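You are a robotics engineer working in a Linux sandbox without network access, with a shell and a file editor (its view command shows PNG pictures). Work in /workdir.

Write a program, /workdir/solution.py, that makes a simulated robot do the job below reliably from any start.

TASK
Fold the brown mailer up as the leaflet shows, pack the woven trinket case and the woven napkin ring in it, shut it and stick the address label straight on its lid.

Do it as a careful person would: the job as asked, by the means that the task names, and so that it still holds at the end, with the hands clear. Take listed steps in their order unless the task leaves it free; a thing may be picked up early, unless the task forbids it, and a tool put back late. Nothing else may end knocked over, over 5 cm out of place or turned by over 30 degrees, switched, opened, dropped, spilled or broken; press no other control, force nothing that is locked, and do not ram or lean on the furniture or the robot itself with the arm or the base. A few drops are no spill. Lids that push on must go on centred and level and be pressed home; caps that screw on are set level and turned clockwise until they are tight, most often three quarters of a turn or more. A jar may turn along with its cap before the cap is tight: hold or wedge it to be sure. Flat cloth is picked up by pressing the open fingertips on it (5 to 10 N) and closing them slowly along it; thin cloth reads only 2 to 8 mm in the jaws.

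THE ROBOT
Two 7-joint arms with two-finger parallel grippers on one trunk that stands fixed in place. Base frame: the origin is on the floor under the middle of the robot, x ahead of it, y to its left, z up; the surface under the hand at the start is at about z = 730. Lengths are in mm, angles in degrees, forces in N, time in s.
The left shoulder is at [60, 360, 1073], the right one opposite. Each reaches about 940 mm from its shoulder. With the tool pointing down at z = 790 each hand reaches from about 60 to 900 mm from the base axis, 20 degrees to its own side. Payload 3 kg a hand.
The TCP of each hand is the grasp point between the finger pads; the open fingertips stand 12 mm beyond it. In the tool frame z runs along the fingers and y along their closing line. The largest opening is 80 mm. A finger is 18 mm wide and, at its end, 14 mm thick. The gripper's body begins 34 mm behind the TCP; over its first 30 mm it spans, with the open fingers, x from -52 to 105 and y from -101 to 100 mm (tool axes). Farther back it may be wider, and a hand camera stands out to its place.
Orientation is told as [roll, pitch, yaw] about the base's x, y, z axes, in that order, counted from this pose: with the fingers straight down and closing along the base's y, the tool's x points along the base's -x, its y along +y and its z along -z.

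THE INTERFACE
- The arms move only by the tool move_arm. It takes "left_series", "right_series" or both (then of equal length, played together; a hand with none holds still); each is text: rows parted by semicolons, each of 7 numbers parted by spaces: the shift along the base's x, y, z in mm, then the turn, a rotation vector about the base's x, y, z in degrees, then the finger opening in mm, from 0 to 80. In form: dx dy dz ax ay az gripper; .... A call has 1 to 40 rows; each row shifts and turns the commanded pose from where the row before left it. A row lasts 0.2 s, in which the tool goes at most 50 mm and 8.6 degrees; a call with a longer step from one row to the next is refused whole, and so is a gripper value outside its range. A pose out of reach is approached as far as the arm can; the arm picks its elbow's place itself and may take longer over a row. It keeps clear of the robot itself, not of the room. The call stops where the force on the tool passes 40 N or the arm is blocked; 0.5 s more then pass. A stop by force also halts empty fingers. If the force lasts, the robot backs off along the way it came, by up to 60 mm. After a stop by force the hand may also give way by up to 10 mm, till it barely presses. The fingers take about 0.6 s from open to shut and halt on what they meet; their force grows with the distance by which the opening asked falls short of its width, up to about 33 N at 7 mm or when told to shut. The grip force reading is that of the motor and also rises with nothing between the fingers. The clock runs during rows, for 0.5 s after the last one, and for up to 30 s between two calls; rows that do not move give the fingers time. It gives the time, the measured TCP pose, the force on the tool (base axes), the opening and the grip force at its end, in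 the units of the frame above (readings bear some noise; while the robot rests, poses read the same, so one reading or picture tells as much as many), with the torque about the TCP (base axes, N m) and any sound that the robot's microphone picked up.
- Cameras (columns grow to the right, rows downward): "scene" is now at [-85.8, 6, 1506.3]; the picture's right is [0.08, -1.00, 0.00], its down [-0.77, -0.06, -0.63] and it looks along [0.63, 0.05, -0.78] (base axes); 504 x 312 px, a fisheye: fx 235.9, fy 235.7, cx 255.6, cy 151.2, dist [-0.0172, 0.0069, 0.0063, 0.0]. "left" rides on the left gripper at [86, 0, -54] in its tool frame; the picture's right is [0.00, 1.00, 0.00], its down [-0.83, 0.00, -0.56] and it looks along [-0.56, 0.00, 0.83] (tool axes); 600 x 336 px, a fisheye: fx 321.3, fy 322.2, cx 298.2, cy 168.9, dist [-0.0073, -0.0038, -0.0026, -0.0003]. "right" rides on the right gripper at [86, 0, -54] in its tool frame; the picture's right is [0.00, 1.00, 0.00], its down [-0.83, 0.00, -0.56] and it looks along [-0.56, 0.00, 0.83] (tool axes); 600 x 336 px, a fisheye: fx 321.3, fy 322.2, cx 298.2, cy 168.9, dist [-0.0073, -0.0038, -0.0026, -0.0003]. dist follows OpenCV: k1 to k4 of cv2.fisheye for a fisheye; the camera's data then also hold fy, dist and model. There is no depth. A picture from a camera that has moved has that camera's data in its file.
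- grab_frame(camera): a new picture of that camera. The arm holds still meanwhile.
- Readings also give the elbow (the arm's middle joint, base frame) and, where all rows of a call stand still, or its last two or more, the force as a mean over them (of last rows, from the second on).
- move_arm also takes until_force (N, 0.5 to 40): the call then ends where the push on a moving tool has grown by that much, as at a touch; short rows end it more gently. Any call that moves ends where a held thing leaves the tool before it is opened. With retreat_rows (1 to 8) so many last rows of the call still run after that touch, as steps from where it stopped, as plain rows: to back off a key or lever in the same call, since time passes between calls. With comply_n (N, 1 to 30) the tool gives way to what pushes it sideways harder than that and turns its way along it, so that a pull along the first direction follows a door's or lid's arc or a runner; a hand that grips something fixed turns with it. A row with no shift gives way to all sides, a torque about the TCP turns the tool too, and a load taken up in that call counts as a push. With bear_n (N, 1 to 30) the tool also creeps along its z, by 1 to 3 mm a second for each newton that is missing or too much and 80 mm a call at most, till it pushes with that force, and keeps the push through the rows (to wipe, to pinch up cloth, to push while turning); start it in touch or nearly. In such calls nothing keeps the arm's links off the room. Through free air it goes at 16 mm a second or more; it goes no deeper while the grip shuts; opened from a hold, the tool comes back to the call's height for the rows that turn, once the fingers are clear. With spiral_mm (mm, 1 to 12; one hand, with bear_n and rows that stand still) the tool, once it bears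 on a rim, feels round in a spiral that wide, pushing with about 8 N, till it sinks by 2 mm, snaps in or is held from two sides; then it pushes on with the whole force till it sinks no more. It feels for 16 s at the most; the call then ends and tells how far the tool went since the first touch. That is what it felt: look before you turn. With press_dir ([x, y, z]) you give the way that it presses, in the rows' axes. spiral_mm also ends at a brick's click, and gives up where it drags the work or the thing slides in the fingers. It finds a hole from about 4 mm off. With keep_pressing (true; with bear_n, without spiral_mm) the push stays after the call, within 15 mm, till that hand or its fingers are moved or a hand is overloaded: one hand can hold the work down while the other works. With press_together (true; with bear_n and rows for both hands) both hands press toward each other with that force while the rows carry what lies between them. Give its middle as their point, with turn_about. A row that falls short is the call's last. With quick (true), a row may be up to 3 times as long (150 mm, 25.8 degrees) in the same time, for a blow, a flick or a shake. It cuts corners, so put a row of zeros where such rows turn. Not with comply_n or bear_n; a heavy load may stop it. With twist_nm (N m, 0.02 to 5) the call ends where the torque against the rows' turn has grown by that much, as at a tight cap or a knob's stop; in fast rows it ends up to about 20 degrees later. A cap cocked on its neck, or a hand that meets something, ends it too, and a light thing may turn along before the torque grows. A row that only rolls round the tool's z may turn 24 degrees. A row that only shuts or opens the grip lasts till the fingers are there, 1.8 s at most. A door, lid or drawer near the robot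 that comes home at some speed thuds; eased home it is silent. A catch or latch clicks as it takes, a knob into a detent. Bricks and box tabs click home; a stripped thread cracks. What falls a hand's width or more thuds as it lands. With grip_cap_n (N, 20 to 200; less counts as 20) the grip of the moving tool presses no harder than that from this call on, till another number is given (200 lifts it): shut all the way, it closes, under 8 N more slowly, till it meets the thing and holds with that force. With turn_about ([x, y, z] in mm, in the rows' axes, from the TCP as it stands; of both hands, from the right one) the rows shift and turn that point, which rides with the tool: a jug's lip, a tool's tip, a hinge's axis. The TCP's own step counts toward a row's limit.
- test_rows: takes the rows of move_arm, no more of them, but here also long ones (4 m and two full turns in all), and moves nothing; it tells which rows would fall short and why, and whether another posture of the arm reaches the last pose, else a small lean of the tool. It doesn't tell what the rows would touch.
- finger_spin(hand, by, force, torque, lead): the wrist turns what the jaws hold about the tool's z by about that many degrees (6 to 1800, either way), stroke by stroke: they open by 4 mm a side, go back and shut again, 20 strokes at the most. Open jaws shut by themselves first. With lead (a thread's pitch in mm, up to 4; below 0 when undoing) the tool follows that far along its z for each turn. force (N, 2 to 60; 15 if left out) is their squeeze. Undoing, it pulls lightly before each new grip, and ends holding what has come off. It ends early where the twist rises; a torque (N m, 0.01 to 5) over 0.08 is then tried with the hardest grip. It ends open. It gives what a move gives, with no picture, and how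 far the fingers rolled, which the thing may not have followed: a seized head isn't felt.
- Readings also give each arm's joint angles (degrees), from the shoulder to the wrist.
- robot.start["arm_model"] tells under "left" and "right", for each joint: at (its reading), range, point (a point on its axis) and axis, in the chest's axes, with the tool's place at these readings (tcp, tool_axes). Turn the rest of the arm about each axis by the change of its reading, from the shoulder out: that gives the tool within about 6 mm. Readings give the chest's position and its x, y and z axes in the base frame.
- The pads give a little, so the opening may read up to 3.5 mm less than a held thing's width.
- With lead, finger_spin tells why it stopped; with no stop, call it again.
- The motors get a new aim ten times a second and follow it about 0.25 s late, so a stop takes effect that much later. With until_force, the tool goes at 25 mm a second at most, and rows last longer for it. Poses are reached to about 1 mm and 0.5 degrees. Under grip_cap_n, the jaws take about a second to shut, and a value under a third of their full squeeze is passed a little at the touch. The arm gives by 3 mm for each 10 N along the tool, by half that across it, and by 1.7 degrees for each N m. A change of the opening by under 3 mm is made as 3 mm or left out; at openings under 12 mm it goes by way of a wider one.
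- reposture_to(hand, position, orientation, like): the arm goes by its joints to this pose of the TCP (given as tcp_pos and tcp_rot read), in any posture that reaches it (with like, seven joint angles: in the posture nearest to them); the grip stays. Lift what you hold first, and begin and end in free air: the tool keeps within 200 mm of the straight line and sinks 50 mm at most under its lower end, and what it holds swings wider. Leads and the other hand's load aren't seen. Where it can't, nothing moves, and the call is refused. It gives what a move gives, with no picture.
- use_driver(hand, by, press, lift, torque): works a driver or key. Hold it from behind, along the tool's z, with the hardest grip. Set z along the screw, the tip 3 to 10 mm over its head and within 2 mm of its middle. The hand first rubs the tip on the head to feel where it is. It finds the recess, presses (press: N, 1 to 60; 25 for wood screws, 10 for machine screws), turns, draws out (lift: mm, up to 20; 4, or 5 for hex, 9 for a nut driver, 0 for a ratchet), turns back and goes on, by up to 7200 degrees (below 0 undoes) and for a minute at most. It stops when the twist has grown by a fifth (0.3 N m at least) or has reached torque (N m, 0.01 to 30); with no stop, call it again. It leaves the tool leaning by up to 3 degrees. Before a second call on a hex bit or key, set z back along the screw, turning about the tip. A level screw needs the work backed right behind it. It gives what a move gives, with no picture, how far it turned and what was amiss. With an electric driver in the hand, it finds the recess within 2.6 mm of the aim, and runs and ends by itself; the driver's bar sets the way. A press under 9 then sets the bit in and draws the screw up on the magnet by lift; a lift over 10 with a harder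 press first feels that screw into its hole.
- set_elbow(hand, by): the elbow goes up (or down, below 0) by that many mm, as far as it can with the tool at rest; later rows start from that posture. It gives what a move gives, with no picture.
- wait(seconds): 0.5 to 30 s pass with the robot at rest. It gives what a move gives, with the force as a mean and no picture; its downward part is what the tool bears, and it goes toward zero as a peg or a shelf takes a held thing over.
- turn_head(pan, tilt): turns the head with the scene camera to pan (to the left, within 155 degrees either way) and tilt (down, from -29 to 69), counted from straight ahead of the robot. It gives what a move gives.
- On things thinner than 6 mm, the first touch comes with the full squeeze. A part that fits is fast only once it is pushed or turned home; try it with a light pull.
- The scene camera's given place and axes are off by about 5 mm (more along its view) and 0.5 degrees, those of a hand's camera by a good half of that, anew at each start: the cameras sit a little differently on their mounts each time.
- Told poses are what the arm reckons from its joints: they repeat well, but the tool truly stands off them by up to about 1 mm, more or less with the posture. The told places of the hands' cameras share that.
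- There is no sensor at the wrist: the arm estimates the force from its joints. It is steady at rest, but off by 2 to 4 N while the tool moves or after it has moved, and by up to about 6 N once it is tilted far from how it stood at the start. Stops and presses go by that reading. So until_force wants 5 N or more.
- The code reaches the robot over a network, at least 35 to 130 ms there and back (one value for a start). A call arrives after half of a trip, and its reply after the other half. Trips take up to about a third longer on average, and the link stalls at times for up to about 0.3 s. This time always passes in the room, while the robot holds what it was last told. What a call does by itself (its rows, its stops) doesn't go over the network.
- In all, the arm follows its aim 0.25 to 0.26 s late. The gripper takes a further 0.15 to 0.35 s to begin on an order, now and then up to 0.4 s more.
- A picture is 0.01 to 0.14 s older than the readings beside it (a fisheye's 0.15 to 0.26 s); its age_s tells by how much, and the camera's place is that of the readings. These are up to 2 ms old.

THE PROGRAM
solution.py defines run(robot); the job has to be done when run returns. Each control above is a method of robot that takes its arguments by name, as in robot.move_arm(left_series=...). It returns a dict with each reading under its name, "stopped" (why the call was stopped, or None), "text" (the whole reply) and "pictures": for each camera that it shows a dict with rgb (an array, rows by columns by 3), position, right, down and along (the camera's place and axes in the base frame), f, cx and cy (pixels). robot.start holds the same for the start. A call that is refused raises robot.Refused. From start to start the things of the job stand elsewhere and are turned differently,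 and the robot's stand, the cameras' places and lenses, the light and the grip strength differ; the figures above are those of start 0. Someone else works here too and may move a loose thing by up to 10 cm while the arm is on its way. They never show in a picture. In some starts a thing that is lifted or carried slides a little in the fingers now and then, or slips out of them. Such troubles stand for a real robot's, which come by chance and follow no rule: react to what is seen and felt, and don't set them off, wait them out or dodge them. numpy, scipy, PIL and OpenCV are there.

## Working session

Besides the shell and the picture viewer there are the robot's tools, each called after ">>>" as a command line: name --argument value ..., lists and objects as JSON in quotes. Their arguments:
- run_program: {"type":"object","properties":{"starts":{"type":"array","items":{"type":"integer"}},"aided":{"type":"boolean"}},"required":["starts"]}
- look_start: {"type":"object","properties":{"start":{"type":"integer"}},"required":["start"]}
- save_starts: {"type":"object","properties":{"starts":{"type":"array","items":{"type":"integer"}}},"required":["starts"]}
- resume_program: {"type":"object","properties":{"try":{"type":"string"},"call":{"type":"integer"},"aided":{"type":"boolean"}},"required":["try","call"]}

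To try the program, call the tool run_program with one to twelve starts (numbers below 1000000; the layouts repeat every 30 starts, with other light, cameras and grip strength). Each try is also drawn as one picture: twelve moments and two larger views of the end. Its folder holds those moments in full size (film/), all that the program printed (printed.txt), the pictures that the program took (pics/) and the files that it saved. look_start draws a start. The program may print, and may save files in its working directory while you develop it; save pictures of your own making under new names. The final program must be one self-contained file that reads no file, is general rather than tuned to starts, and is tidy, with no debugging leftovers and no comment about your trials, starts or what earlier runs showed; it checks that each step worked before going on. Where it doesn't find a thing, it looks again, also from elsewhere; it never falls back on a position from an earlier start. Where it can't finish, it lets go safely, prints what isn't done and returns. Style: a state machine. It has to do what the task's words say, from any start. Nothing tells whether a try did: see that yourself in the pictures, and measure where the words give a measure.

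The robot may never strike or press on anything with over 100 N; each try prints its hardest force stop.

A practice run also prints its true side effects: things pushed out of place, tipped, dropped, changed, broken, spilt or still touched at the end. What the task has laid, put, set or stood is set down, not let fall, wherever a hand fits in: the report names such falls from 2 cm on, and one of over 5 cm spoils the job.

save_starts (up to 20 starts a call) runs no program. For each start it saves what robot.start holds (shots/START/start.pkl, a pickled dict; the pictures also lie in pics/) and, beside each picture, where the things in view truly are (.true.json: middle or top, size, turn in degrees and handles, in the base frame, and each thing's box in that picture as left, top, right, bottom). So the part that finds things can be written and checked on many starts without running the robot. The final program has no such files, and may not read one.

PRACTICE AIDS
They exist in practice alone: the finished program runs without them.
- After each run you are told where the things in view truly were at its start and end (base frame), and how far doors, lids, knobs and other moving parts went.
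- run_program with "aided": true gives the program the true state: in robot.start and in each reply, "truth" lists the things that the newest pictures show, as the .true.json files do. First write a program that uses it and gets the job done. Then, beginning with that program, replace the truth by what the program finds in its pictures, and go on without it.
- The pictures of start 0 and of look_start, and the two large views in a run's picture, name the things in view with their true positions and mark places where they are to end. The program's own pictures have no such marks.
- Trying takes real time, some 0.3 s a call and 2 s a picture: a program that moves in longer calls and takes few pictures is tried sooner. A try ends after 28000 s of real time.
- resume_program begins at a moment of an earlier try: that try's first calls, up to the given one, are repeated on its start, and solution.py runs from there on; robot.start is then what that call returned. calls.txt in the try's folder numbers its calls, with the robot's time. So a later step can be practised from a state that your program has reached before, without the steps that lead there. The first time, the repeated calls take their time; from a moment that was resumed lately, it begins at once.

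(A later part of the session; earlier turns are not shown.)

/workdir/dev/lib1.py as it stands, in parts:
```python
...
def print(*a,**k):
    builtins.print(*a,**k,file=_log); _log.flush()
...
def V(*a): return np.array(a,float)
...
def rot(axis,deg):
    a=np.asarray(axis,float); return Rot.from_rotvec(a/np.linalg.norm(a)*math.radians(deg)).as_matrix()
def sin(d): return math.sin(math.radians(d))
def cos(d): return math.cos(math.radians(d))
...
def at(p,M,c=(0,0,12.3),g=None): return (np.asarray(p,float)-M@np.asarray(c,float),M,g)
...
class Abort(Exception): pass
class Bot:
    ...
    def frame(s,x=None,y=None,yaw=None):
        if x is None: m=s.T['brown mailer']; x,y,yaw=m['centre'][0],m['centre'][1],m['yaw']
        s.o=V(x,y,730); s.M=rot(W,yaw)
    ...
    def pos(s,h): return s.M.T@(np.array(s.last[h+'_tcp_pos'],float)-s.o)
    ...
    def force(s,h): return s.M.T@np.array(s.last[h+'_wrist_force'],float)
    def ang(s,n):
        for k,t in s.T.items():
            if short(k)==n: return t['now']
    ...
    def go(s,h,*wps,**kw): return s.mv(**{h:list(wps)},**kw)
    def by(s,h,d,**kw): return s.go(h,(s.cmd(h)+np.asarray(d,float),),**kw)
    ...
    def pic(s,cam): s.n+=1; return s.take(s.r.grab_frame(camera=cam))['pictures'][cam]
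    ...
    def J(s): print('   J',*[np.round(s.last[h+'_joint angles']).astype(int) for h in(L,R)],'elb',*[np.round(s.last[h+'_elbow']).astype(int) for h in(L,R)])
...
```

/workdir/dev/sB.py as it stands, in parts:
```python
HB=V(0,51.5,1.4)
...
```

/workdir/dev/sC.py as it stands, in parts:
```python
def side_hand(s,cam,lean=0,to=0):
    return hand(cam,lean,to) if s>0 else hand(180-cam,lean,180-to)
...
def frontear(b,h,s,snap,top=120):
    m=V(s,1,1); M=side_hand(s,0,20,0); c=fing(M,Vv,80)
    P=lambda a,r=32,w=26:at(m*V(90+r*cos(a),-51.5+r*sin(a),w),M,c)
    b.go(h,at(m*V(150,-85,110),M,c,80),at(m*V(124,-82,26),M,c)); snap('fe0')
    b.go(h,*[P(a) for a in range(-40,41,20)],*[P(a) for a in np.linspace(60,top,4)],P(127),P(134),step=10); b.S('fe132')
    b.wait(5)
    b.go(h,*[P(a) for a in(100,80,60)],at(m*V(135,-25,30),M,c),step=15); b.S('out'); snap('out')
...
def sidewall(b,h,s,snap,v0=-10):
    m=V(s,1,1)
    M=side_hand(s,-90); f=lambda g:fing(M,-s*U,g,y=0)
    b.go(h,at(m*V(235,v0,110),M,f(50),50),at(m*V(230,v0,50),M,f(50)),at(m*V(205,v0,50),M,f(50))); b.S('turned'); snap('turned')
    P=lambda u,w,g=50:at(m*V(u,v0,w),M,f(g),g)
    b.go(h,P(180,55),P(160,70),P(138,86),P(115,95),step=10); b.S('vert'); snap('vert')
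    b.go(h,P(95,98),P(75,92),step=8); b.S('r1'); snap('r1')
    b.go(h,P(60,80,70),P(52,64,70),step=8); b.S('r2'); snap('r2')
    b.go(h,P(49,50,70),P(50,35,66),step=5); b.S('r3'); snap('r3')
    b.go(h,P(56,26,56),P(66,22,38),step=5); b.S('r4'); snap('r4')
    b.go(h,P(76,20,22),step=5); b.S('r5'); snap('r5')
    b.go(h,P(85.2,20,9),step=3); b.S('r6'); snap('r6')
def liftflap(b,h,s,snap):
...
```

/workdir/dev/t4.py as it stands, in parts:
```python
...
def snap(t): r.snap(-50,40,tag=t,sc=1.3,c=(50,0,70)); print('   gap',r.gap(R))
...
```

View /tmp/a.png

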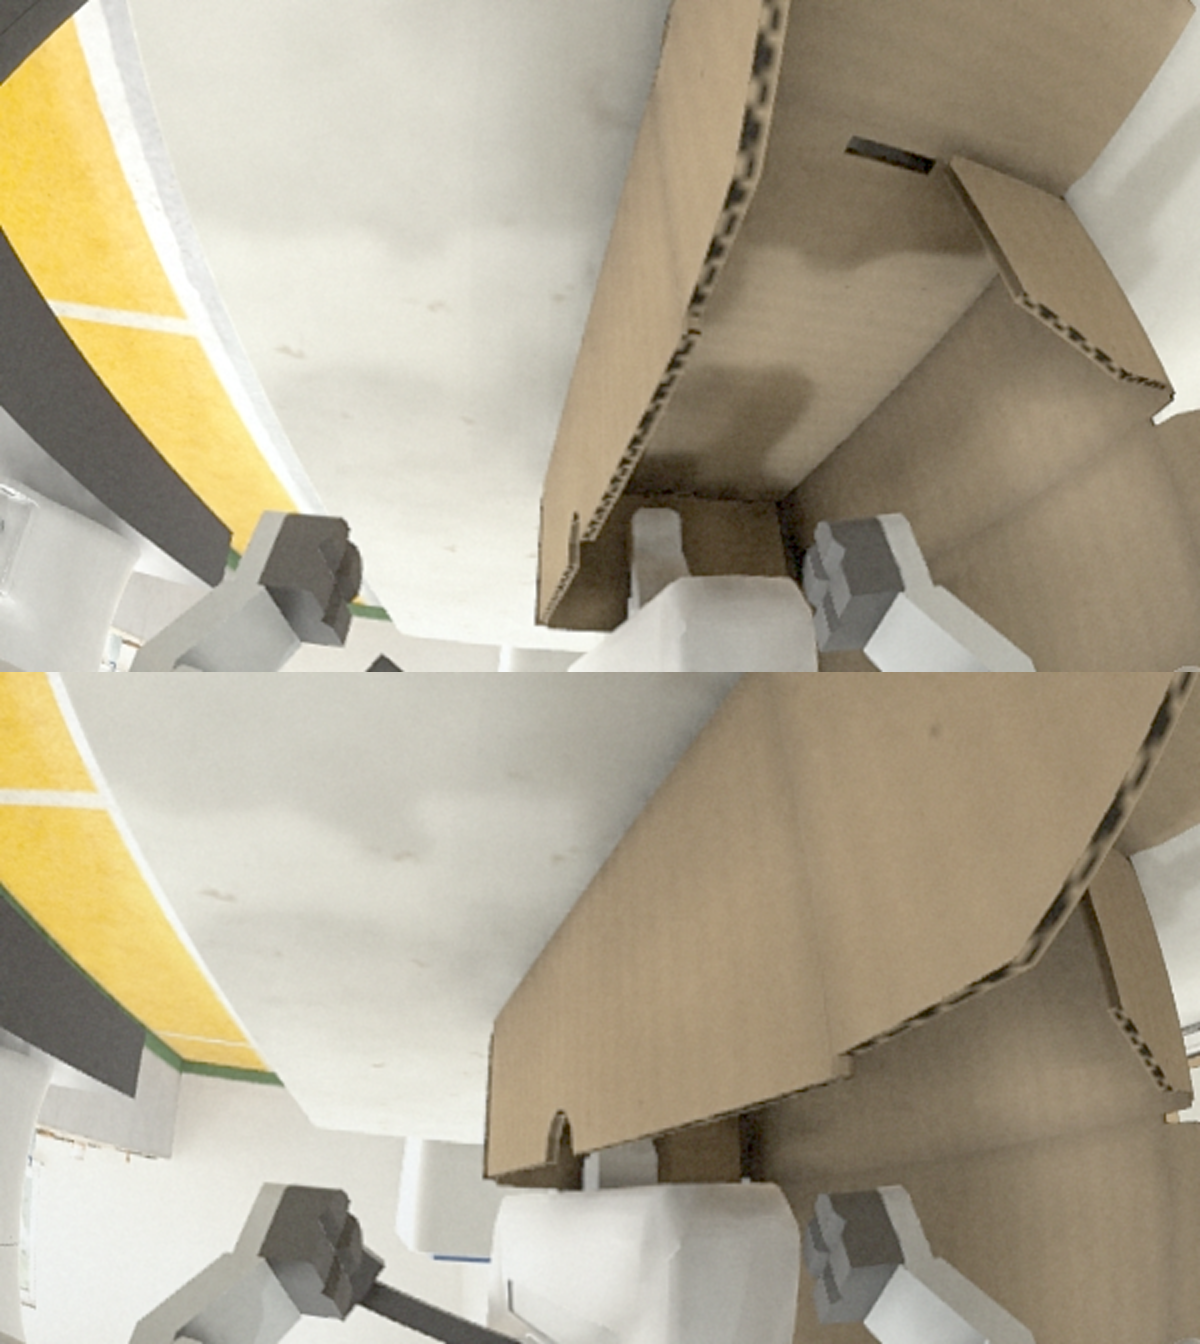

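```bash
cd /workdir; python3 -c "
import cv2,numpy as np,glob
im=cv2.imread('runs/038_start0/pics/102_left.png')
def z(x0,y0,x1,y1,k,gain):
    c=im[y0:y1,x0:x1].astype(float)
    c=np.clip((c/255*gain)**0.7*255,0,255).astype(np.uint8)
    return cv2.resize(c,None,fx=k,fy=k,interpolation=cv2.INTER_CUBIC)
a=z(410,55,490,100,12,2.0); b=z(305,228,401,270,10,5)
cv2.imwrite('/tmp/a.png',np.vstack([a,b]))
"; ls pics; ls runs/0*/pics | wc -l
```

```text
a.png
b.png
m0.png
m1.png
m2.png
s0.png
511
```

View /tmp/a.png

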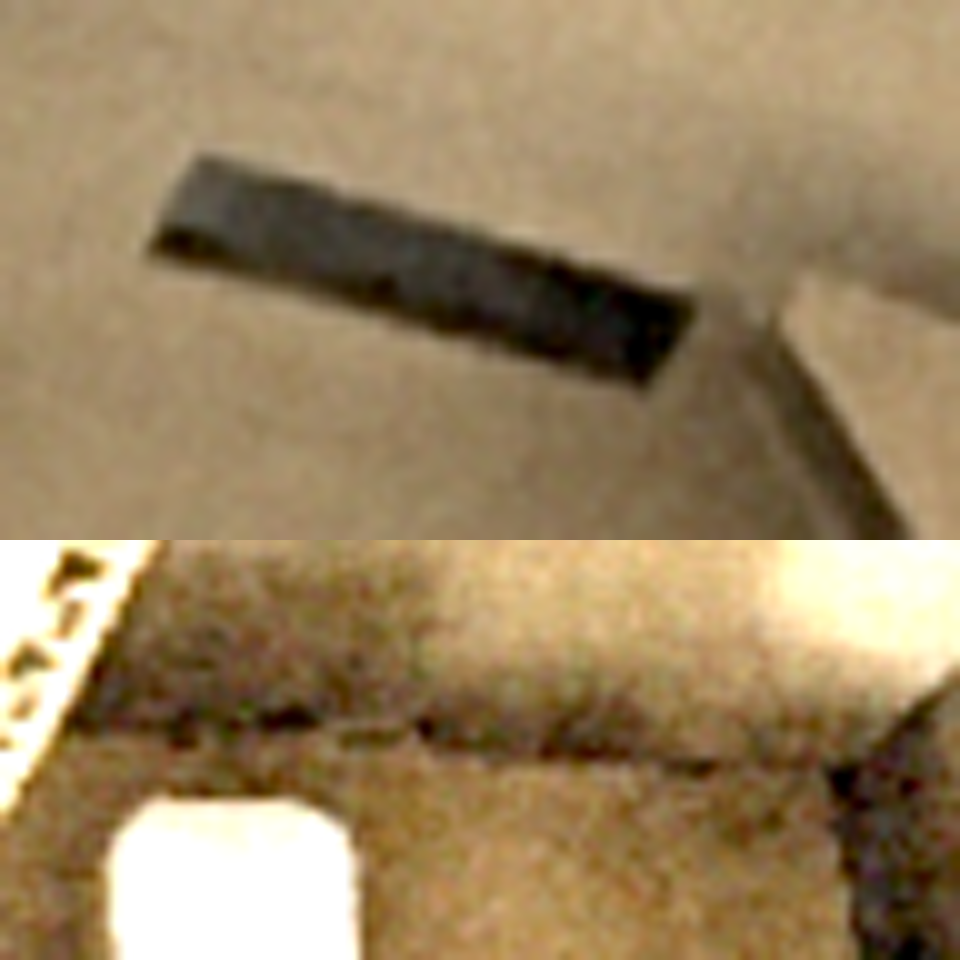

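```bash
cd /workdir/dev; cat > e34.py <<'E'
def main(b):
    b.frame(491.3,-39,-90); no=lambda t:0
    b.g[L]=0; MR=side_hand(1,-90)
    def P(w,g,u=89.9,v=-10): return at((u,v,w),MR,g=g)
    def S(t):
        a=[b.ang(n) for n in('Router','Rtop','Rinner','back','front','RbackEar','RfrontEar')]
        tab=93.3+57*cos(a[0])+6.8*cos(a[0]+a[1])+58.1*cos(sum(a[:3])); z=1.4+57*sin(a[0])+6.8*sin(a[0]+a[1])+58.1*sin(sum(a[:3]))
        print(b.n,t,'gap %.1f %.1f'%(b.last['right_finger_gap'],b.last['right_grasp_force']),b.pos(R),b.force(R),a,'tab %.1f %.1f'%(tab,z))
    b.go(R,*[P(20,0)]*6); S('shut')
    b.go(R,*[P(20,16)]*4); b.go(R,*[P(20,10)]*6); S('g10')
    b.go(R,*[P(w,10) for w in(17,15,15)]); S('light')
    for k in range(4):
        b.by(L,(0,-1.5,0)); S('L back')
        b.go(R,*[P(w,10) for w in(12,9,6,4,4)]); S('   pressed')
        b.go(R,*[P(15,10)]*2); S('light')
    b.go(L,(None,None,40)); b.by(L,(-10,0,70)); S('free')
    b.go(R,*[P(w,10) for w in(12,9,6,4,4)]); S('   pressed')
    for du in(1,2,-1,-2,0):
        b.go(R,*[P(4,10,89.9+du)]*2); S('  du %d'%du)
    b.go(R,*[P(4,0)]*4); S('shut')
    b.go(R,*[P(4,14)]*4); S('14')
    b.go(R,*[P(4,0)]*4); S('shut')
    b.go(R,*[P(19,25)]*4); S('up')
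E
cat lib1.py sB.py sC.py e34.py > ../solution.py
```

```text
(no output)
```

>>> resume_program --try "035_start0" --call 71 --aided true

```text
start 0: the program ran to its end; ended at 190 s after 28 calls; force stops 0; side effects: none; picture: runs/039_start0/film.png
truly, at the start (base frame, mm): brown mailer middle [410.0, -30.0, 731.0], turned -84.0 degrees; woven trinket case middle [421.0, 275.0, 741.0], turned -167.0 degrees; brown mailer inside top [414.0, -30.0, 733.0], turned -84.0 degrees; woven napkin ring middle [534.0, 216.0, 740.0], turned 26.0 degrees; address label middle [689.0, -242.0, 805.0], turned -92.0 degrees; label feeder middle [732.0, -243.0, 767.0], turned -92.0 degrees; brown mailer right lid wing middle [578.0, -116.0, 731.0], turned to 0.0 degrees (shut 90.0, open 0.0); brown mailer right back ear middle [499.0, -134.0, 731.0], turned to 0.0 degrees (shut 90.0, open 0.0); brown mailer right inner wall middle [429.0, -214.0, 731.0], turned to -0.0 degrees (shut 90.0, open 0.0); brown mailer right wall top middle [425.0, -183.0, 731.0], turned to -0.0 degrees (shut 90.0, open 0.0); brown mailer right outer wall middle [422.0, -152.0, 731.0], turned to -0.0 degrees (shut 90.0, open 0.0); brown mailer lid middle [567.0, -14.0, 731.0], turned to -0.0 degrees (shut 90.0, open 0.0); brown mailer tuck flap middle [642.0, -6.0, 731.0], turned to -0.0 degrees (shut 90.0, open 0.0); brown mailer back wall middle [489.0, -22.0, 731.0], turned to -0.0 degrees (shut 90.0, open 0.0); brown mailer right front ear middle [343.0, -150.0, 731.0], turned to -0.0 degrees (shut 90.0, open 0.0); brown mailer left lid wing middle [557.0, 88.0, 731.0], turned to 0.0 degrees (shut 90.0, open 0.0)
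truly, at the end (base frame, mm): brown mailer middle [491.0, -40.0, 731.0], turned -90.0 degrees; woven trinket case middle [421.0, 275.0, 741.0], turned -167.0 degrees; brown mailer inside top [495.0, -40.0, 733.0], turned -90.0 degrees; woven napkin ring middle [520.0, 206.0, 740.0], turned 21.0 degrees; brown mailer right inner wall middle [491.0, -126.0, 761.0], turned to 93.5 degrees (shut 90.0, open 0.0); brown mailer right outer wall middle [491.0, -133.0, 760.0], turned to 89.5 degrees (shut 90.0, open 0.0); brown mailer right front ear middle [461.0, -130.0, 760.0], turned to 89.4 degrees (shut 90.0, open 0.0); brown mailer right wall top middle [491.0, -130.0, 789.0], turned to 85.8 degrees (shut 90.0, open 0.0); brown mailer left front ear middle [437.0, 72.0, 759.0], turned to 0.6 degrees (shut 90.0, open 0.0); brown mailer front wall middle [438.0, -40.0, 760.0], turned to 86.9 degrees (shut 90.0, open 0.0); brown mailer left back ear middle [520.0, 52.0, 759.0], turned to 85.4 degrees (shut 90.0, open 0.0); brown mailer back wall middle [543.0, -40.0, 760.0], turned to 88.4 degrees (shut 90.0, open 0.0); brown mailer left lid wing middle [545.0, 63.0, 839.0], turned to -0.0 degrees (shut 90.0, open 0.0); brown mailer left outer wall middle [490.0, 82.0, 732.0], turned to 0.5 degrees (shut 90.0, open 0.0); brown mailer left wall top middle [490.0, 114.0, 732.0], turned to 1.1 degrees (shut 90.0, open 0.0); brown mailer lid middle [545.0, -40.0, 838.0], turned to 0.0 degrees (shut 90.0, open 0.0)
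truly, parts that move: brown mailer right lid wing turns from 90 (shut) to 0 (open) degrees: 0 at the start, 0 to 0 on the way, 0 at the end; brown mailer right back ear turns from 90 (shut) to 0 (open) degrees: 0 at the start, 0 to 0 on the way, 0 at the end; brown mailer right inner wall turns from 90 (shut) to 0 (open) degrees: -0 at the start, -0 to 112.8 on the way, 93.5 at the end; brown mailer right wall top turns from 90 (shut) to 0 (open) degrees: -0 at the start, -0 to 87 on the way, 85.8 at the end; brown mailer right outer wall turns from 90 (shut) to 0 (open) degrees: -0 at the start, -0 to 90.1 on the way, 89.5 at the end; brown mailer lid turns from 90 (shut) to 0 (open) degrees: -0 at the start, -0 to 0.1 on the way, 0 at the end; brown mailer tuck flap turns from 90 (shut) to 0 (open) degrees: -0 at the start, -0 to -0 on the way, -0 at the end; brown mailer back wall turns from 90 (shut) to 0 (open) degrees: -0 at the start, -0 to 88.4 on the way, 88.4 at the end
```

```bash
cd /workdir; ./dev/L 260
```

```text
17:13:30
== 039_start0
1 shut gap 9.0 32.6 [90.4 -9.8 31.6] [ 0.2 -2.9 -0.4] [90.1, 68.2, 111.9, 84.6, 91.3, None, 89.6] tab 87.1 2.8
3 g10 gap 9.4 12.1 [90.  -9.9 31.6] [-1.4 -0.8  0.8] [90.1, 67.2, 112.8, 84.5, 91.5, None, 89.6] tab 87.0 2.9
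4 light gap 9.4 11.7 [90.1 -9.9 28.3] [-1.  -3.6  6.9] [90.0, 69.1, 110.9, 84.5, 91.5, None, 89.5] tab 86.9 2.7
5 L back gap 10.4 0.6 [89.8 -9.9 28.3] [-1.4 -2.9  4.4] [89.9, 68.8, 110.2, 84.5, 91.5, None, 89.5] tab 85.9 2.8
6    pressed gap 10.4 0.2 [89.5 -9.2 27.6] [ 2.8 -9.4 31.8] [89.8, 71.5, 107.4, 84.5, 91.5, None, 89.5] tab 85.7 2.5
7 light gap 10.4 1.2 [89.6 -9.6 28.4] [-0.5 -2.2  4. ] [89.8, 70.7, 108.2, 84.5, 91.5, None, 89.5] tab 85.8 2.6
8 L back gap 10.4 0.5 [89.3 -9.8 28.4] [-1.5 -2.   3.3] [89.8, 70.1, 108.8, 84.5, 91.5, None, 89.5] tab 85.8 2.7
9    pressed gap 10.4 0.6 [89.2 -9.3 28. ] [  2.8 -11.5  31.3] [89.7, 71.8, 107.1, 84.5, 91.5, None, 89.5] tab 85.7 2.5
10 light gap 10.4 0.3 [89.3 -9.5 28.4] [-1.6 -3.2  4.5] [89.8, 70.9, 108.0, 84.5, 91.5, None, 89.5] tab 85.8 2.6
11 L back gap 10.4 1.2 [89.4 -9.6 28.4] [-1.4 -4.2  5.2] [89.8, 70.2, 108.7, 84.5, 91.5, None, 89.5] tab 85.8 2.6
12    pressed gap 10.4 3.0 [89.3 -9.2 28. ] [  5.1 -12.4  31.7] [89.8, 71.7, 107.3, 84.5, 91.5, None, 89.5] tab 85.8 2.5
   !! ['stopped in row 2 (right hand): the held thing left the tool; the commanded pose is now the measured one'] [ 25.7  27.1   2.4 138.7  -3.7  14.   31.3]
13 light gap 10.1 2.0 [ 89.2 -10.   28.6] [0.1 0.4 1.8] [89.9, 69.8, 109.3, 84.6, 91.5, None, 89.5] tab 86.0 2.7
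14 L back gap 10.1 2.3 [ 89.3 -10.   28.8] [ 0.8 -0.1  2.6] [89.9, 69.3, 109.8, 82.1, 91.5, None, 89.5] tab 86.0 2.7
15    pressed gap 10.4 2.0 [89.2 -9.6 28. ] [  5.2 -11.7  31.5] [89.8, 71.3, 107.8, 82.1, 91.5, None, 89.5] tab 86.0 2.5
16 light gap 10.1 2.1 [89.3 -9.5 28.7] [-0.3 -1.3  5.1] [89.8, 70.3, 109.0, 82.0, 91.5, None, 89.5] tab 86.2 2.6
18 free gap 10.1 1.4 [90.1 -9.3 28.6] [1.3 0.1 4.7] [89.9, 69.2, 110.3, 81.5, 91.4, None, 89.5] tab 86.4 2.7
19    pressed gap 10.4 3.2 [90.1 -9.  27.6] [ 6.2 -7.9 29.7] [90.0, 73.2, 105.8, 81.6, 81.0, None, 90.4] tab 85.8 2.3
20   du 1 gap 10.4 3.2 [90.  -8.9 27.4] [ 4.1 -7.9 29.4] [89.9, 75.4, 103.7, 81.8, 81.3, None, 90.3] tab 85.8 2.0
21   du 2 gap 10.4 2.9 [90.3 -8.7 27.2] [ 1.7 -7.4 26.4] [89.7, 77.4, 102.0, 82.0, 81.5, None, 89.9] tab 86.1 1.8
22   du -1 gap 10.8 4.6 [89.9 -8.7 27.1] [ 7.3 -7.1 27. ] [89.7, 79.1, 100.0, 82.2, 81.7, None, 90.2] tab 85.7 1.6
   !! ['heard: click'] [ 26.4  27.5   1.7 138.4  -4.   13.7  31.9]
23   du -2 gap 10.8 4.0 [89.6 -8.4 27. ] [ 8.  -7.6 28.8] [89.7, 80.6, 98.6, 82.4, 82.0, None, 90.3] tab 85.8 1.5
24   du 0 gap 10.8 4.3 [89.6 -8.4 26.6] [ 5.8 -4.7 26.2] [89.5, 84.2, 95.0, 88.3, 82.4, None, 89.8] tab 85.7 1.1
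25 shut gap 9.4 32.9 [89.8 -8.4 26.3] [ 4.9 -4.1 25.2] [89.7, 86.9, 93.7, 88.3, 84.3, None, 89.4] tab 87.1 0.7
26 14 gap 14.0 0.0 [89.8 -8.5 26.5] [-0.1  0.7  1.1] [89.5, 86.7, 92.5, 88.3, 86.8, None, 89.4] tab 85.7 0.8
27 shut gap 9.4 33.2 [89.7 -8.5 26.5] [0.5 0.2 0.6] [90.0, 87.0, 93.5, 88.4, 86.9, None, 89.5] tab 87.0 0.7
28 up gap 25.2 0.0 [ 89.9 -10.   30.4] [ 0.6 -0.4  0.6] [89.5, 85.8, 93.5, 88.4, 86.9, None, 89.4] tab 85.8 0.9
```

```bash
cd /workdir/dev; cat >> sC.py <<'E'
HF=V(0,-51.5,1.4)
def hold(s,u=70,w=37,roll=4,lean=10,g=None):
    return (HF+rot(U,roll)@V(s*u,0,w-1.4),rot(U,roll)@side_hand(s,0,lean,0),g)
def takeover(b,h,s,snap,u=70):
    o=L if h==R else R
    b.go(h,hold(s,130,120,g=40),hold(s,u+10,95)); b.go(h,hold(s,u,39),step=20); b.go(h,(None,None,0)); b.by(h,(0,0,-2.5)); b.S('pinch %.1f'%b.last[h+'_finger_gap'])
    b.go(o,(None,None,40)); b.by(o,(-s*12,0,70)); b.S('free')
def pushback(b,h,s,snap):
    def P(phi,r,g=None,u=50):
        T=rot(U,(phi-90)*0.6); return at(HB+V(s*u,r*cos(phi),r*sin(phi)),T@side_hand(s,0),g=g)
    b.go(h,P(80,200,70,190),P(72,235,70,150),P(70,235)); b.go(h,P(70,174),step=25); b.S('astride'); snap('astride')
    b.go(h,*[P(a,174) for a in(80,90,98,104)]); b.S('pushed'); snap('pushed')
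    b.go(h,P(85,174),P(82,235),P(82,235,u=150)); b.S('left')
def clickside(b,h,s,snap):
    M=side_hand(s,-90)
    def P(w,g,u=89.9,v=-10): return at((s*u,v,w),M,g=g)
    n='R' if s>0 else 'L'
    def S(t):
        a=[b.ang(k) for k in(n+'outer',n+'top',n+'inner','back','front')]
        tab=93.3+57*cos(a[0])+6.8*cos(a[0]+a[1])+58.1*cos(sum(a[:3])); z=1.4+57*sin(a[0])+6.8*sin(a[0]+a[1])+58.1*sin(sum(a[:3]))
        print(b.n,t,'gap %.1f %.1f'%(b.last[h+'_finger_gap'],b.last[h+'_grasp_force']),b.pos(h),b.force(h),a,'tab %.1f %.1f'%(tab,z))
        return 'click' in b.last['text']
    b.go(h,*[P(19,0)]*4); S('shut')
    for k in range(4):
        b.go(h,*[P(w,0) for w in(15,11,8,6,6)])
        if S('press'): break
        b.go(h,*[P(6,13)]*6)
        if S('ease'): break
    b.go(h,*[P(6,13)]*4); S('more')
    b.go(h,*[P(19,30)]*4); S('open')
    b.by(h,(0,0,70)); b.S('up')
E
sed -i "s/    b.go(h,P(85.2,20,9),step=3); b.S('r6'); snap('r6')//" sC.py
cat > e35.py <<'E'
def main(b):
    b.frame(491.3,-39,-90); no=lambda t:0
    b.g[R]=0
    b.go(R,hold(1,w=36.5)); b.S('roll')
    frontear(b,L,-1,no)
    pushback(b,L,-1,no); b.J()
    liftflap(b,L,-1,no)
    sidewall(b,L,-1,no); b.J()
    clickside(b,L,-1,no)
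    b.by(L,(-80,0,20))
    takeover(b,L,-1,no)
    liftflap(b,R,1,no)
    sidewall(b,R,1,no); b.J()
    clickside(b,R,1,no)
    b.by(R,(80,0,20)); b.pic('scene'); b.S('end')
E
cat lib1.py sB.py sC.py e35.py > ../solution.py
```

```text
(no output)
```

>>> resume_program --try "034_start0" --call 49 --aided true

```text
start 0: the program ran to its end; ended at 190 s after 37 calls; force stops 1, the hardest at 45 N; side effects: order box front is still touched; order box left inner is still touched; picture: runs/040_start0/film.png
truly, at the start (base frame, mm): brown mailer middle [410.0, -30.0, 731.0], turned -84.0 degrees; woven trinket case middle [421.0, 275.0, 741.0], turned -167.0 degrees; brown mailer inside top [414.0, -30.0, 733.0], turned -84.0 degrees; woven napkin ring middle [534.0, 216.0, 740.0], turned 26.0 degrees; address label middle [689.0, -242.0, 805.0], turned -92.0 degrees; label feeder middle [732.0, -243.0, 767.0], turned -92.0 degrees; brown mailer right lid wing middle [578.0, -116.0, 731.0], turned to 0.0 degrees (shut 90.0, open 0.0); brown mailer right back ear middle [499.0, -134.0, 731.0], turned to 0.0 degrees (shut 90.0, open 0.0); brown mailer right inner wall middle [429.0, -214.0, 731.0], turned to -0.0 degrees (shut 90.0, open 0.0); brown mailer right wall top middle [425.0, -183.0, 731.0], turned to -0.0 degrees (shut 90.0, open 0.0); brown mailer right outer wall middle [422.0, -152.0, 731.0], turned to -0.0 degrees (shut 90.0, open 0.0); brown mailer lid middle [567.0, -14.0, 731.0], turned to -0.0 degrees (shut 90.0, open 0.0); brown mailer tuck flap middle [642.0, -6.0, 731.0], turned to -0.0 degrees (shut 90.0, open 0.0); brown mailer back wall middle [489.0, -22.0, 731.0], turned to -0.0 degrees (shut 90.0,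 open 0.0); brown mailer right front ear middle [343.0, -150.0, 731.0], turned to -0.0 degrees (shut 90.0, open 0.0); brown mailer left lid wing middle [557.0, 88.0, 731.0], turned to 0.0 degrees (shut 90.0, open 0.0)
truly, at the end (base frame, mm): brown mailer middle [493.0, -39.0, 731.0], turned -90.0 degrees; woven trinket case middle [421.0, 275.0, 741.0], turned -167.0 degrees; brown mailer inside top [497.0, -39.0, 733.0], turned -90.0 degrees; woven napkin ring middle [520.0, 206.0, 740.0], turned 21.0 degrees; brown mailer right front ear middle [461.0, -129.0, 760.0], turned to 88.8 degrees (shut 90.0, open 0.0); brown mailer left front ear middle [462.0, 52.0, 760.0], turned to 87.0 degrees (shut 90.0, open 0.0); brown mailer left inner wall middle [493.0, 55.0, 789.0], turned to 80.6 degrees (shut 90.0, open 0.0); brown mailer front wall middle [439.0, -39.0, 760.0], turned to 85.2 degrees (shut 90.0, open 0.0); brown mailer left wall top middle [493.0, 83.0, 784.0], turned to 37.0 degrees (shut 90.0, open 0.0); brown mailer left outer wall middle [493.0, 69.0, 756.0], turned to 59.6 degrees (shut 90.0, open 0.0); brown mailer right outer wall middle [493.0, -161.0, 732.0], turned to 0.8 degrees (shut 90.0, open 0.0); brown mailer right back ear middle [527.0, -130.0, 762.0], turned to 85.4 degrees (shut 90.0, open 0.0); brown mailer left back ear middle [528.0, 44.0, 762.0], turned to 108.2 degrees (shut 90.0, open 0.0); brown mailer right wall top middle [493.0, -193.0, 732.0], turned to -0.0 degrees (shut 90.0, open 0.0); brown mailer back wall middle [549.0, -39.0, 760.0], turned to 80.6 degrees (shut 90.0, open 0.0); brown mailer right inner wall middle [493.0, -224.0, 733.0], turned to -0.0 degrees (shut 90.0, open 0.0)
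truly, parts that move: brown mailer right lid wing turns from 90 (shut) to 0 (open) degrees: 0 at the start, -0.8 to 0 on the way, -0.8 at the end; brown mailer right back ear turns from 90 (shut) to 0 (open) degrees: 0 at the start, 0 to 85.5 on the way, 85.4 at the end; brown mailer right inner wall turns from 90 (shut) to 0 (open) degrees: -0 at the start, -0 to -0 on the way, -0 at the end; brown mailer right wall top turns from 90 (shut) to 0 (open) degrees: -0 at the start, -0 to -0 on the way, -0 at the end; brown mailer right outer wall turns from 90 (shut) to 0 (open) degrees: -0 at the start, -0 to 8.6 on the way, 0.8 at the end; brown mailer lid turns from 90 (shut) to 0 (open) degrees: -0 at the start, -0 to 1.3 on the way, 1.1 at the end; brown mailer tuck flap turns from 90 (shut) to 0 (open) degrees: -0 at the start, -0 to 0.1 on the way, 0.1 at the end; brown mailer back wall turns from 90 (shut) to 0 (open) degrees: -0 at the start, -0 to 92.4 on the way, 80.6 at the end
```

```bash
cd /workdir; ./dev/L 230
```

```text
17:44:30
== 040_start0
1 t110 roll l[-151.5   16.5   37.7] F[ 0  2 -2] r[ 70.3 -53.3  39.1] F[ 1 -2 15] | 492 -39 731 -90 0  front=86 LbackEar=86 RbackEar=86 RfrontEar=89
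3 t118 fe132 l[-72.3 -75.1  37.5] F[-2  2  0] r[ 70.3 -53.   38.8] F[2 0 9] | 492 -39 731 -90 0  back=63 front=86 LbackEar=86 LfrontEar=152 RbackEar=86 RfrontEar=89
5 t126 out l[-139.8  -72.    41. ] F[1 1 0] r[ 69.9 -53.2  38.7] F[-1 -4 16] | 492 -39 732 -90 0  back=63 front=86 LbackEar=86 LfrontEar=87 RbackEar=86 RfrontEar=89
7 t129 astride l[-50.4 114.5 177.2] F[1 1 1] r[ 69.9 -53.1  38.6] F[-1 -2 14] | 492 -39 732 -90 0  back=63 front=86 LbackEar=86 LfrontEar=87 RbackEar=86 RfrontEar=89
8 t131 pushed l[-50.7   8.1 183. ] F[0 2 0] r[ 69.9 -53.2  38.6] F[-1 -2 14] | 492 -39 732 -90 0  back=92 front=86 LbackEar=86 RbackEar=86 RfrontEar=89
9 t133 left l[-150.8   85.4  246.5] F[1 1 1] r[ 69.6 -53.2  38.4] F[ 0 -1 14] | 492 -39 732 -90 0  back=80 front=86 LfrontEar=87 RbackEar=86 RfrontEar=89
   J [-13  16  40 116 -10  56 -58] [ 20  24  15 148  23   0 -80] elb [ 215  341 1360] [ 243 -269 1328]
11 t137 lift l[-244.   -13.5   19.2] F[-1  0 -1] r[ 75.4 -53.6  41.4] F[-3 -1 10] | 492 -40 745 -90 8  back=80 front=85 RbackEar=86 RfrontEar=89 Router=9
12 t138 under l[-217.1  -13.5   19.5] F[-1  0  0] r[ 75.5 -53.6  41.4] F[-3  0 11] | 492 -40 745 -90 8  back=80 front=85 LbackEar=86 LfrontEar=87 RbackEar=86 RfrontEar=89 Router=9
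13 t140 down l[-216.6  -13.4   19.7] F[-2  1 -1] r[ 70.5 -53.2  38.7] F[ 5 -1 12] | 492 -40 731 -90 0  back=79 front=85 LbackEar=86 LfrontEar=87 Linner=5.0 Louter=8 Ltop=5.5 RbackEar=86 RfrontEar=89
14 t144 up l[-113.7  -13.5  103.3] F[-2  1 -2] r[ 69.7 -53.5  38.5] F[ 3 -1 11] | 492 -39 732 -90 0  back=79 front=86 LbackEar=86 LfrontEar=87 Linner=9 Louter=76 Ltop=19 RbackEar=86 RfrontEar=89
16 t149 turned l[-230.7   -8.2   63.3] F[-4  3  0] r[ 69.2 -53.6  38.4] F[ 1 -1 14] | 492 -38 731 -90 0  back=79 front=86 LfrontEar=87 Linner=7.7 Louter=30 Ltop=16 RbackEar=86 RfrontEar=89
17 t152 vert l[-140.2   -9.3  107.7] F[-2  2 -2] r[ 69.3 -53.6  38.3] F[ 2 -2 15] | 492 -38 731 -90 0  front=86 LbackEar=86 LfrontEar=87 Linner=7.2 Louter=73 Ltop=28 RbackEar=85 RfrontEar=89
18 t154 r1 l[-99.6  -9.  104.1] F[-3  1  0] r[ 69.3 -53.5  38.3] F[ 1 -1 16] | 492 -39 732 -90 0  front=86 LbackEar=90 LfrontEar=90 Linner=11 Louter=90 Ltop=37 RbackEar=85 RfrontEar=89
19 t156 r2 l[-86.9  -8.1  77.1] F[-2  0  2] r[ 69.3 -53.5  38.3] F[2 2 7] | 492 -39 732 -90 0  back=79 front=86 LbackEar=91 LfrontEar=90 Linner=30 Louter=90 Ltop=58 RbackEar=85 RfrontEar=89
20 t157 r3 l[-83.3  -8.6  47.3] F[0 1 4] r[ 69.3 -53.5  38.3] F[ 1 -2 15] | 492 -39 731 -90 0  back=80 front=86 LbackEar=89 LfrontEar=89 Linner=56 Louter=89 Ltop=70 RbackEar=85 RfrontEar=89
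21 t159 r4 l[-84.5  -8.8  34.5] F[1 1 3] r[ 69.3 -53.5  38.3] F[ 1  0 11] | 492 -39 731 -90 0  back=80 front=86 LbackEar=89 LfrontEar=89 Linner=77 Louter=88 Ltop=75 RbackEar=85 RfrontEar=89
22 t160 r5 l[-86.6  -9.2  32.5] F[1 2 1] r[ 69.3 -53.5  38.2] F[ 0 -1 12] | 492 -38 731 -90 0  back=80 front=86 LbackEar=89 LfrontEar=89 Linner=91 Louter=89 Ltop=74 RbackEar=85 RfrontEar=89
   J [ 22  31  12 129 -18  21  50] [ 19  25  16 148  23   0 -81] elb [ 270  256 1301] [ 245 -272 1327]
23 shut gap 9.0 32.7 [-90.5  -8.1  31.9] [-2.3  1.3  0.9] [90.0, 68.1, 111.9, 80.8, 85.3] tab 87.0 2.8
   !! off left [-89.9 -10.   18.3] [-90.1  -8.1  31.7] [21.9, 31.4, 11.9, 129.6, -18.7, 20.6, 49.6]
24 press gap 9.0 33.0 [-90.1  -8.1  31.7] [-10.7  -6.7  34. ] [90.4, 68.1, 111.9, 81.0, 85.1] tab 87.0 2.8
   !! off left [-89.9 -10.   18.3] [-90.6  -8.1  31.8] [21.7, 31.3, 12.0, 129.7, -18.6, 20.5, 49.3]
25 ease gap 13.3 1.0 [-90.6  -8.1  31.8] [ 1.5 -0.7 -1.1] [89.9, 66.3, 111.2, 81.0, 85.3] tab 84.5 3.1
26 press gap 9.0 33.6 [-90.2  -8.   30.6] [-7.1 -5.8 28.3] [90.3, 67.0, 112.9, 81.1, 85.1] tab 86.9 2.9
27 ease gap 13.0 0.4 [-90.   -7.5  30. ] [0.2 0.9 0.1] [89.9, 64.9, 111.6, 81.1, 85.3] tab 83.6 3.3
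28 press gap 9.0 33.2 [-90.6  -8.6  28.1] [-5.6 -3.6 24.8] [90.2, 67.0, 113.0, 81.1, 85.1] tab 87.0 2.9
29 ease gap 13.0 0.5 [-90.4  -7.8  28.3] [0.6 0.4 0.6] [89.8, 66.4, 110.8, 81.1, 85.3] tab 84.2 3.1
30 press gap 9.0 33.5 [-90.5  -8.1  28.1] [-5.9 -3.3 24.8] [90.1, 68.2, 111.8, 81.1, 85.2] tab 87.0 2.8
31 ease gap 13.3 0.8 [-90.6  -7.4  28.3] [ 0.8  0.7 -0.5] [89.8, 66.7, 110.4, 81.1, 85.4] tab 84.1 3.1
32 more gap 13.3 1.3 [-90.6  -7.4  28.3] [0.7 0.5 0.3] [89.8, 66.7, 110.4, 81.1, 85.4] tab 84.1 3.1
33 open gap 30.2 0.3 [-90.4  -9.4  31.1] [ 1.4  1.8 -0.7] [89.0, 61.7, 103.0, 81.0, 85.4] tab 72.1 6.0
34 t183 up l[-90.8  -9.7 101.2] F[-1  0 -2] r[ 68.9 -53.5  37.8] F[ 0 -4 14] | 492 -38 732 -90 0  front=86 LbackEar=86 LfrontEar=87 Linner=67 Louter=52 Ltop=39 RbackEar=85 RfrontEar=89
   !! ['stopped in row 3 (left hand): the force on the tool passed its limit at 45 N (the readings are from after the stop); the commanded pose is now the measured one'] [ 15.2  24.   20.1 141.7 -24.1   5.3 -34.2]
37 t190 ABORT l[-67.2 -53.6  72.3] F[-1  0  6] r[ 69.4 -52.7  37.9] F[ 1  0 -2] | 493 -39 732 -90 0  back=80 front=85 LbackEar=108 LfrontEar=87 Linner=81 Louter=60 Ltop=37 RbackEar=85 RfrontEar=89
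aborted
```

```bash
cd /workdir/dev; grep -n "^7[0-3]\b" ../runs/040_start0/calls.txt | cut -c1-120; cat >> sC.py <<'E'
def clickside(b,h,s,snap,gaps=(9.5,10,9),pre=False):
    M=side_hand(s,-90)
    def P(w,g,u=89.9,v=-10): return at((s*u,v,w),M,g=g)
    n='R' if s>0 else 'L'
    def S(t):
        a=[b.ang(k) for k in(n+'outer',n+'top',n+'inner','back','front')]
        tab=93.3+57*cos(a[0])+6.8*cos(a[0]+a[1])+58.1*cos(sum(a[:3])); z=1.4+57*sin(a[0])+6.8*sin(a[0]+a[1])+58.1*sin(sum(a[:3]))
        print(b.n,t,'gap %.1f %.1f'%(b.last[h+'_finger_gap'],b.last[h+'_grasp_force']),b.pos(h),b.force(h),a,'tab %.1f %.1f'%(tab,z))
        return 'click' in b.last['text']
    if pre:
        b.go(h,*[P(19,32,86)]*3,P(16,32,86)); S('open')
        b.go(h,*[(None,)]*15,bear_n=28); S('prefold')
        b.go(h,P(20,32,86),P(20,22,87),P(20,22,87)); S('22')
    done=False
    for g in gaps:
        b.go(h,*[P(19,g)]*5,P(16,g)); S('g%.1f'%g)
        for k in range(3):
            b.go(h,*[(None,)]*8,bear_n=28)
            done=S('press')
            if done: break
        if done: break
        b.go(h,P(20,g),P(20,18),P(20,18),P(20,18))
    b.go(h,*[(None,)]*5,bear_n=25); S('more')
    b.go(h,P(19,g),*[P(19,30)]*3); S('open')
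    b.by(h,(0,0,70)); b.S('up')
    if not done: raise Abort()
E
cat > e36.py <<'E'
def main(b):
    b.frame(491.8,-38.5,-90); no=lambda t:0
    b.g[R]=0; b.g[L]=22
    clickside(b,L,-1,no)
    b.by(L,(-80,0,20))
    takeover(b,L,-1,no)
    liftflap(b,R,1,no)
    sidewall(b,R,1,no); b.J()
    clickside(b,R,1,no,pre=True)
    b.by(R,(80,0,20)); b.pic('scene'); b.S('end')
E
cat lib1.py sB.py sC.py e36.py > ../solution.py
```

```text
70:70 158.6 s move_arm
71:71 159.9 s move_arm
72:72 161.2 s move_arm
73:73 162.8 s move_arm
```

>>> resume_program --try "040_start0" --call 71 --aided true

```text
start 0: the program ran to its end; ended at 248 s after 47 calls; force stops 0; side effects: order box front is still touched; order box left inner is still touched; picture: runs/041_start0/film.png
truly, at the start (base frame, mm): brown mailer middle [410.0, -30.0, 731.0], turned -84.0 degrees; woven trinket case middle [421.0, 275.0, 741.0], turned -167.0 degrees; brown mailer inside top [414.0, -30.0, 733.0], turned -84.0 degrees; woven napkin ring middle [534.0, 216.0, 740.0], turned 26.0 degrees; address label middle [689.0, -242.0, 805.0], turned -92.0 degrees; label feeder middle [732.0, -243.0, 767.0], turned -92.0 degrees; brown mailer right lid wing middle [578.0, -116.0, 731.0], turned to 0.0 degrees (shut 90.0, open 0.0); brown mailer right back ear middle [499.0, -134.0, 731.0], turned to 0.0 degrees (shut 90.0, open 0.0); brown mailer right inner wall middle [429.0, -214.0, 731.0], turned to -0.0 degrees (shut 90.0, open 0.0); brown mailer right wall top middle [425.0, -183.0, 731.0], turned to -0.0 degrees (shut 90.0, open 0.0); brown mailer right outer wall middle [422.0, -152.0, 731.0], turned to -0.0 degrees (shut 90.0, open 0.0); brown mailer lid middle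 [567.0, -14.0, 731.0], turned to -0.0 degrees (shut 90.0, open 0.0); brown mailer tuck flap middle [642.0, -6.0, 731.0], turned to -0.0 degrees (shut 90.0, open 0.0); brown mailer back wall middle [489.0, -22.0, 731.0], turned to -0.0 degrees (shut 90.0, open 0.0); brown mailer right front ear middle [343.0, -150.0, 731.0], turned to -0.0 degrees (shut 90.0, open 0.0); brown mailer left lid wing middle [557.0, 88.0, 731.0], turned to 0.0 degrees (shut 90.0, open 0.0)
truly, at the end (base frame, mm): brown mailer middle [491.0, -38.0, 732.0], turned -90.0 degrees; woven trinket case middle [421.0, 275.0, 741.0], turned -167.0 degrees; brown mailer inside top [495.0, -38.0, 733.0], turned -90.0 degrees; woven napkin ring middle [520.0, 206.0, 740.0], turned 21.0 degrees; brown mailer left front ear middle [459.0, 52.0, 760.0], turned to 89.4 degrees (shut 90.0, open 0.0); brown mailer right wall top middle [492.0, -128.0, 790.0], turned to 69.8 degrees (shut 90.0, open 0.0); brown mailer left inner wall middle [490.0, 49.0, 761.0], turned to 91.2 degrees (shut 90.0, open 0.0); brown mailer left outer wall middle [490.0, 56.0, 760.0], turned to 89.5 degrees (shut 90.0, open 0.0); brown mailer right inner wall middle [492.0, -124.0, 763.0], turned to 108.6 degrees (shut 90.0, open 0.0); brown mailer right outer wall middle [492.0, -131.0, 760.0], turned to 89.8 degrees (shut 90.0, open 0.0); brown mailer right front ear middle [461.0, -128.0, 760.0], turned to 89.5 degrees (shut 90.0, open 0.0); brown mailer left wall top middle [490.0, 53.0, 789.0], turned to 88.1 degrees (shut 90.0, open 0.0); brown mailer front wall middle [438.0, -38.0, 760.0], turned to 86.1 degrees (shut 90.0, open 0.0); brown mailer right lid wing middle [546.0, -140.0, 839.0], turned to -0.4 degrees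 (shut 90.0, open 0.0); brown mailer right back ear middle [522.0, -127.0, 759.0], turned to 89.5 degrees (shut 90.0, open 0.0); brown mailer left back ear middle [520.0, 53.0, 759.0], turned to 89.4 degrees (shut 90.0, open 0.0)
truly, parts that move: brown mailer right lid wing turns from 90 (shut) to 0 (open) degrees: 0 at the start, -0.8 to 0 on the way, -0.4 at the end; brown mailer right back ear turns from 90 (shut) to 0 (open) degrees: 0 at the start, 0 to 90 on the way, 89.5 at the end; brown mailer right inner wall turns from 90 (shut) to 0 (open) degrees: -0 at the start, -0 to 108.6 on the way, 108.6 at the end; brown mailer right wall top turns from 90 (shut) to 0 (open) degrees: -0 at the start, -0 to 98.2 on the way, 69.8 at the end; brown mailer right outer wall turns from 90 (shut) to 0 (open) degrees: -0 at the start, -0 to 90.4 on the way, 89.8 at the end; brown mailer lid turns from 90 (shut) to 0 (open) degrees: -0 at the start, -0 to 1.3 on the way, 0.6 at the end; brown mailer tuck flap turns from 90 (shut) to 0 (open) degrees: -0 at the start, -0 to 0.1 on the way, 0.1 at the end; brown mailer back wall turns from 90 (shut) to 0 (open) degrees: -0 at the start, -0 to 92.4 on the way, 88.5 at the end
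```

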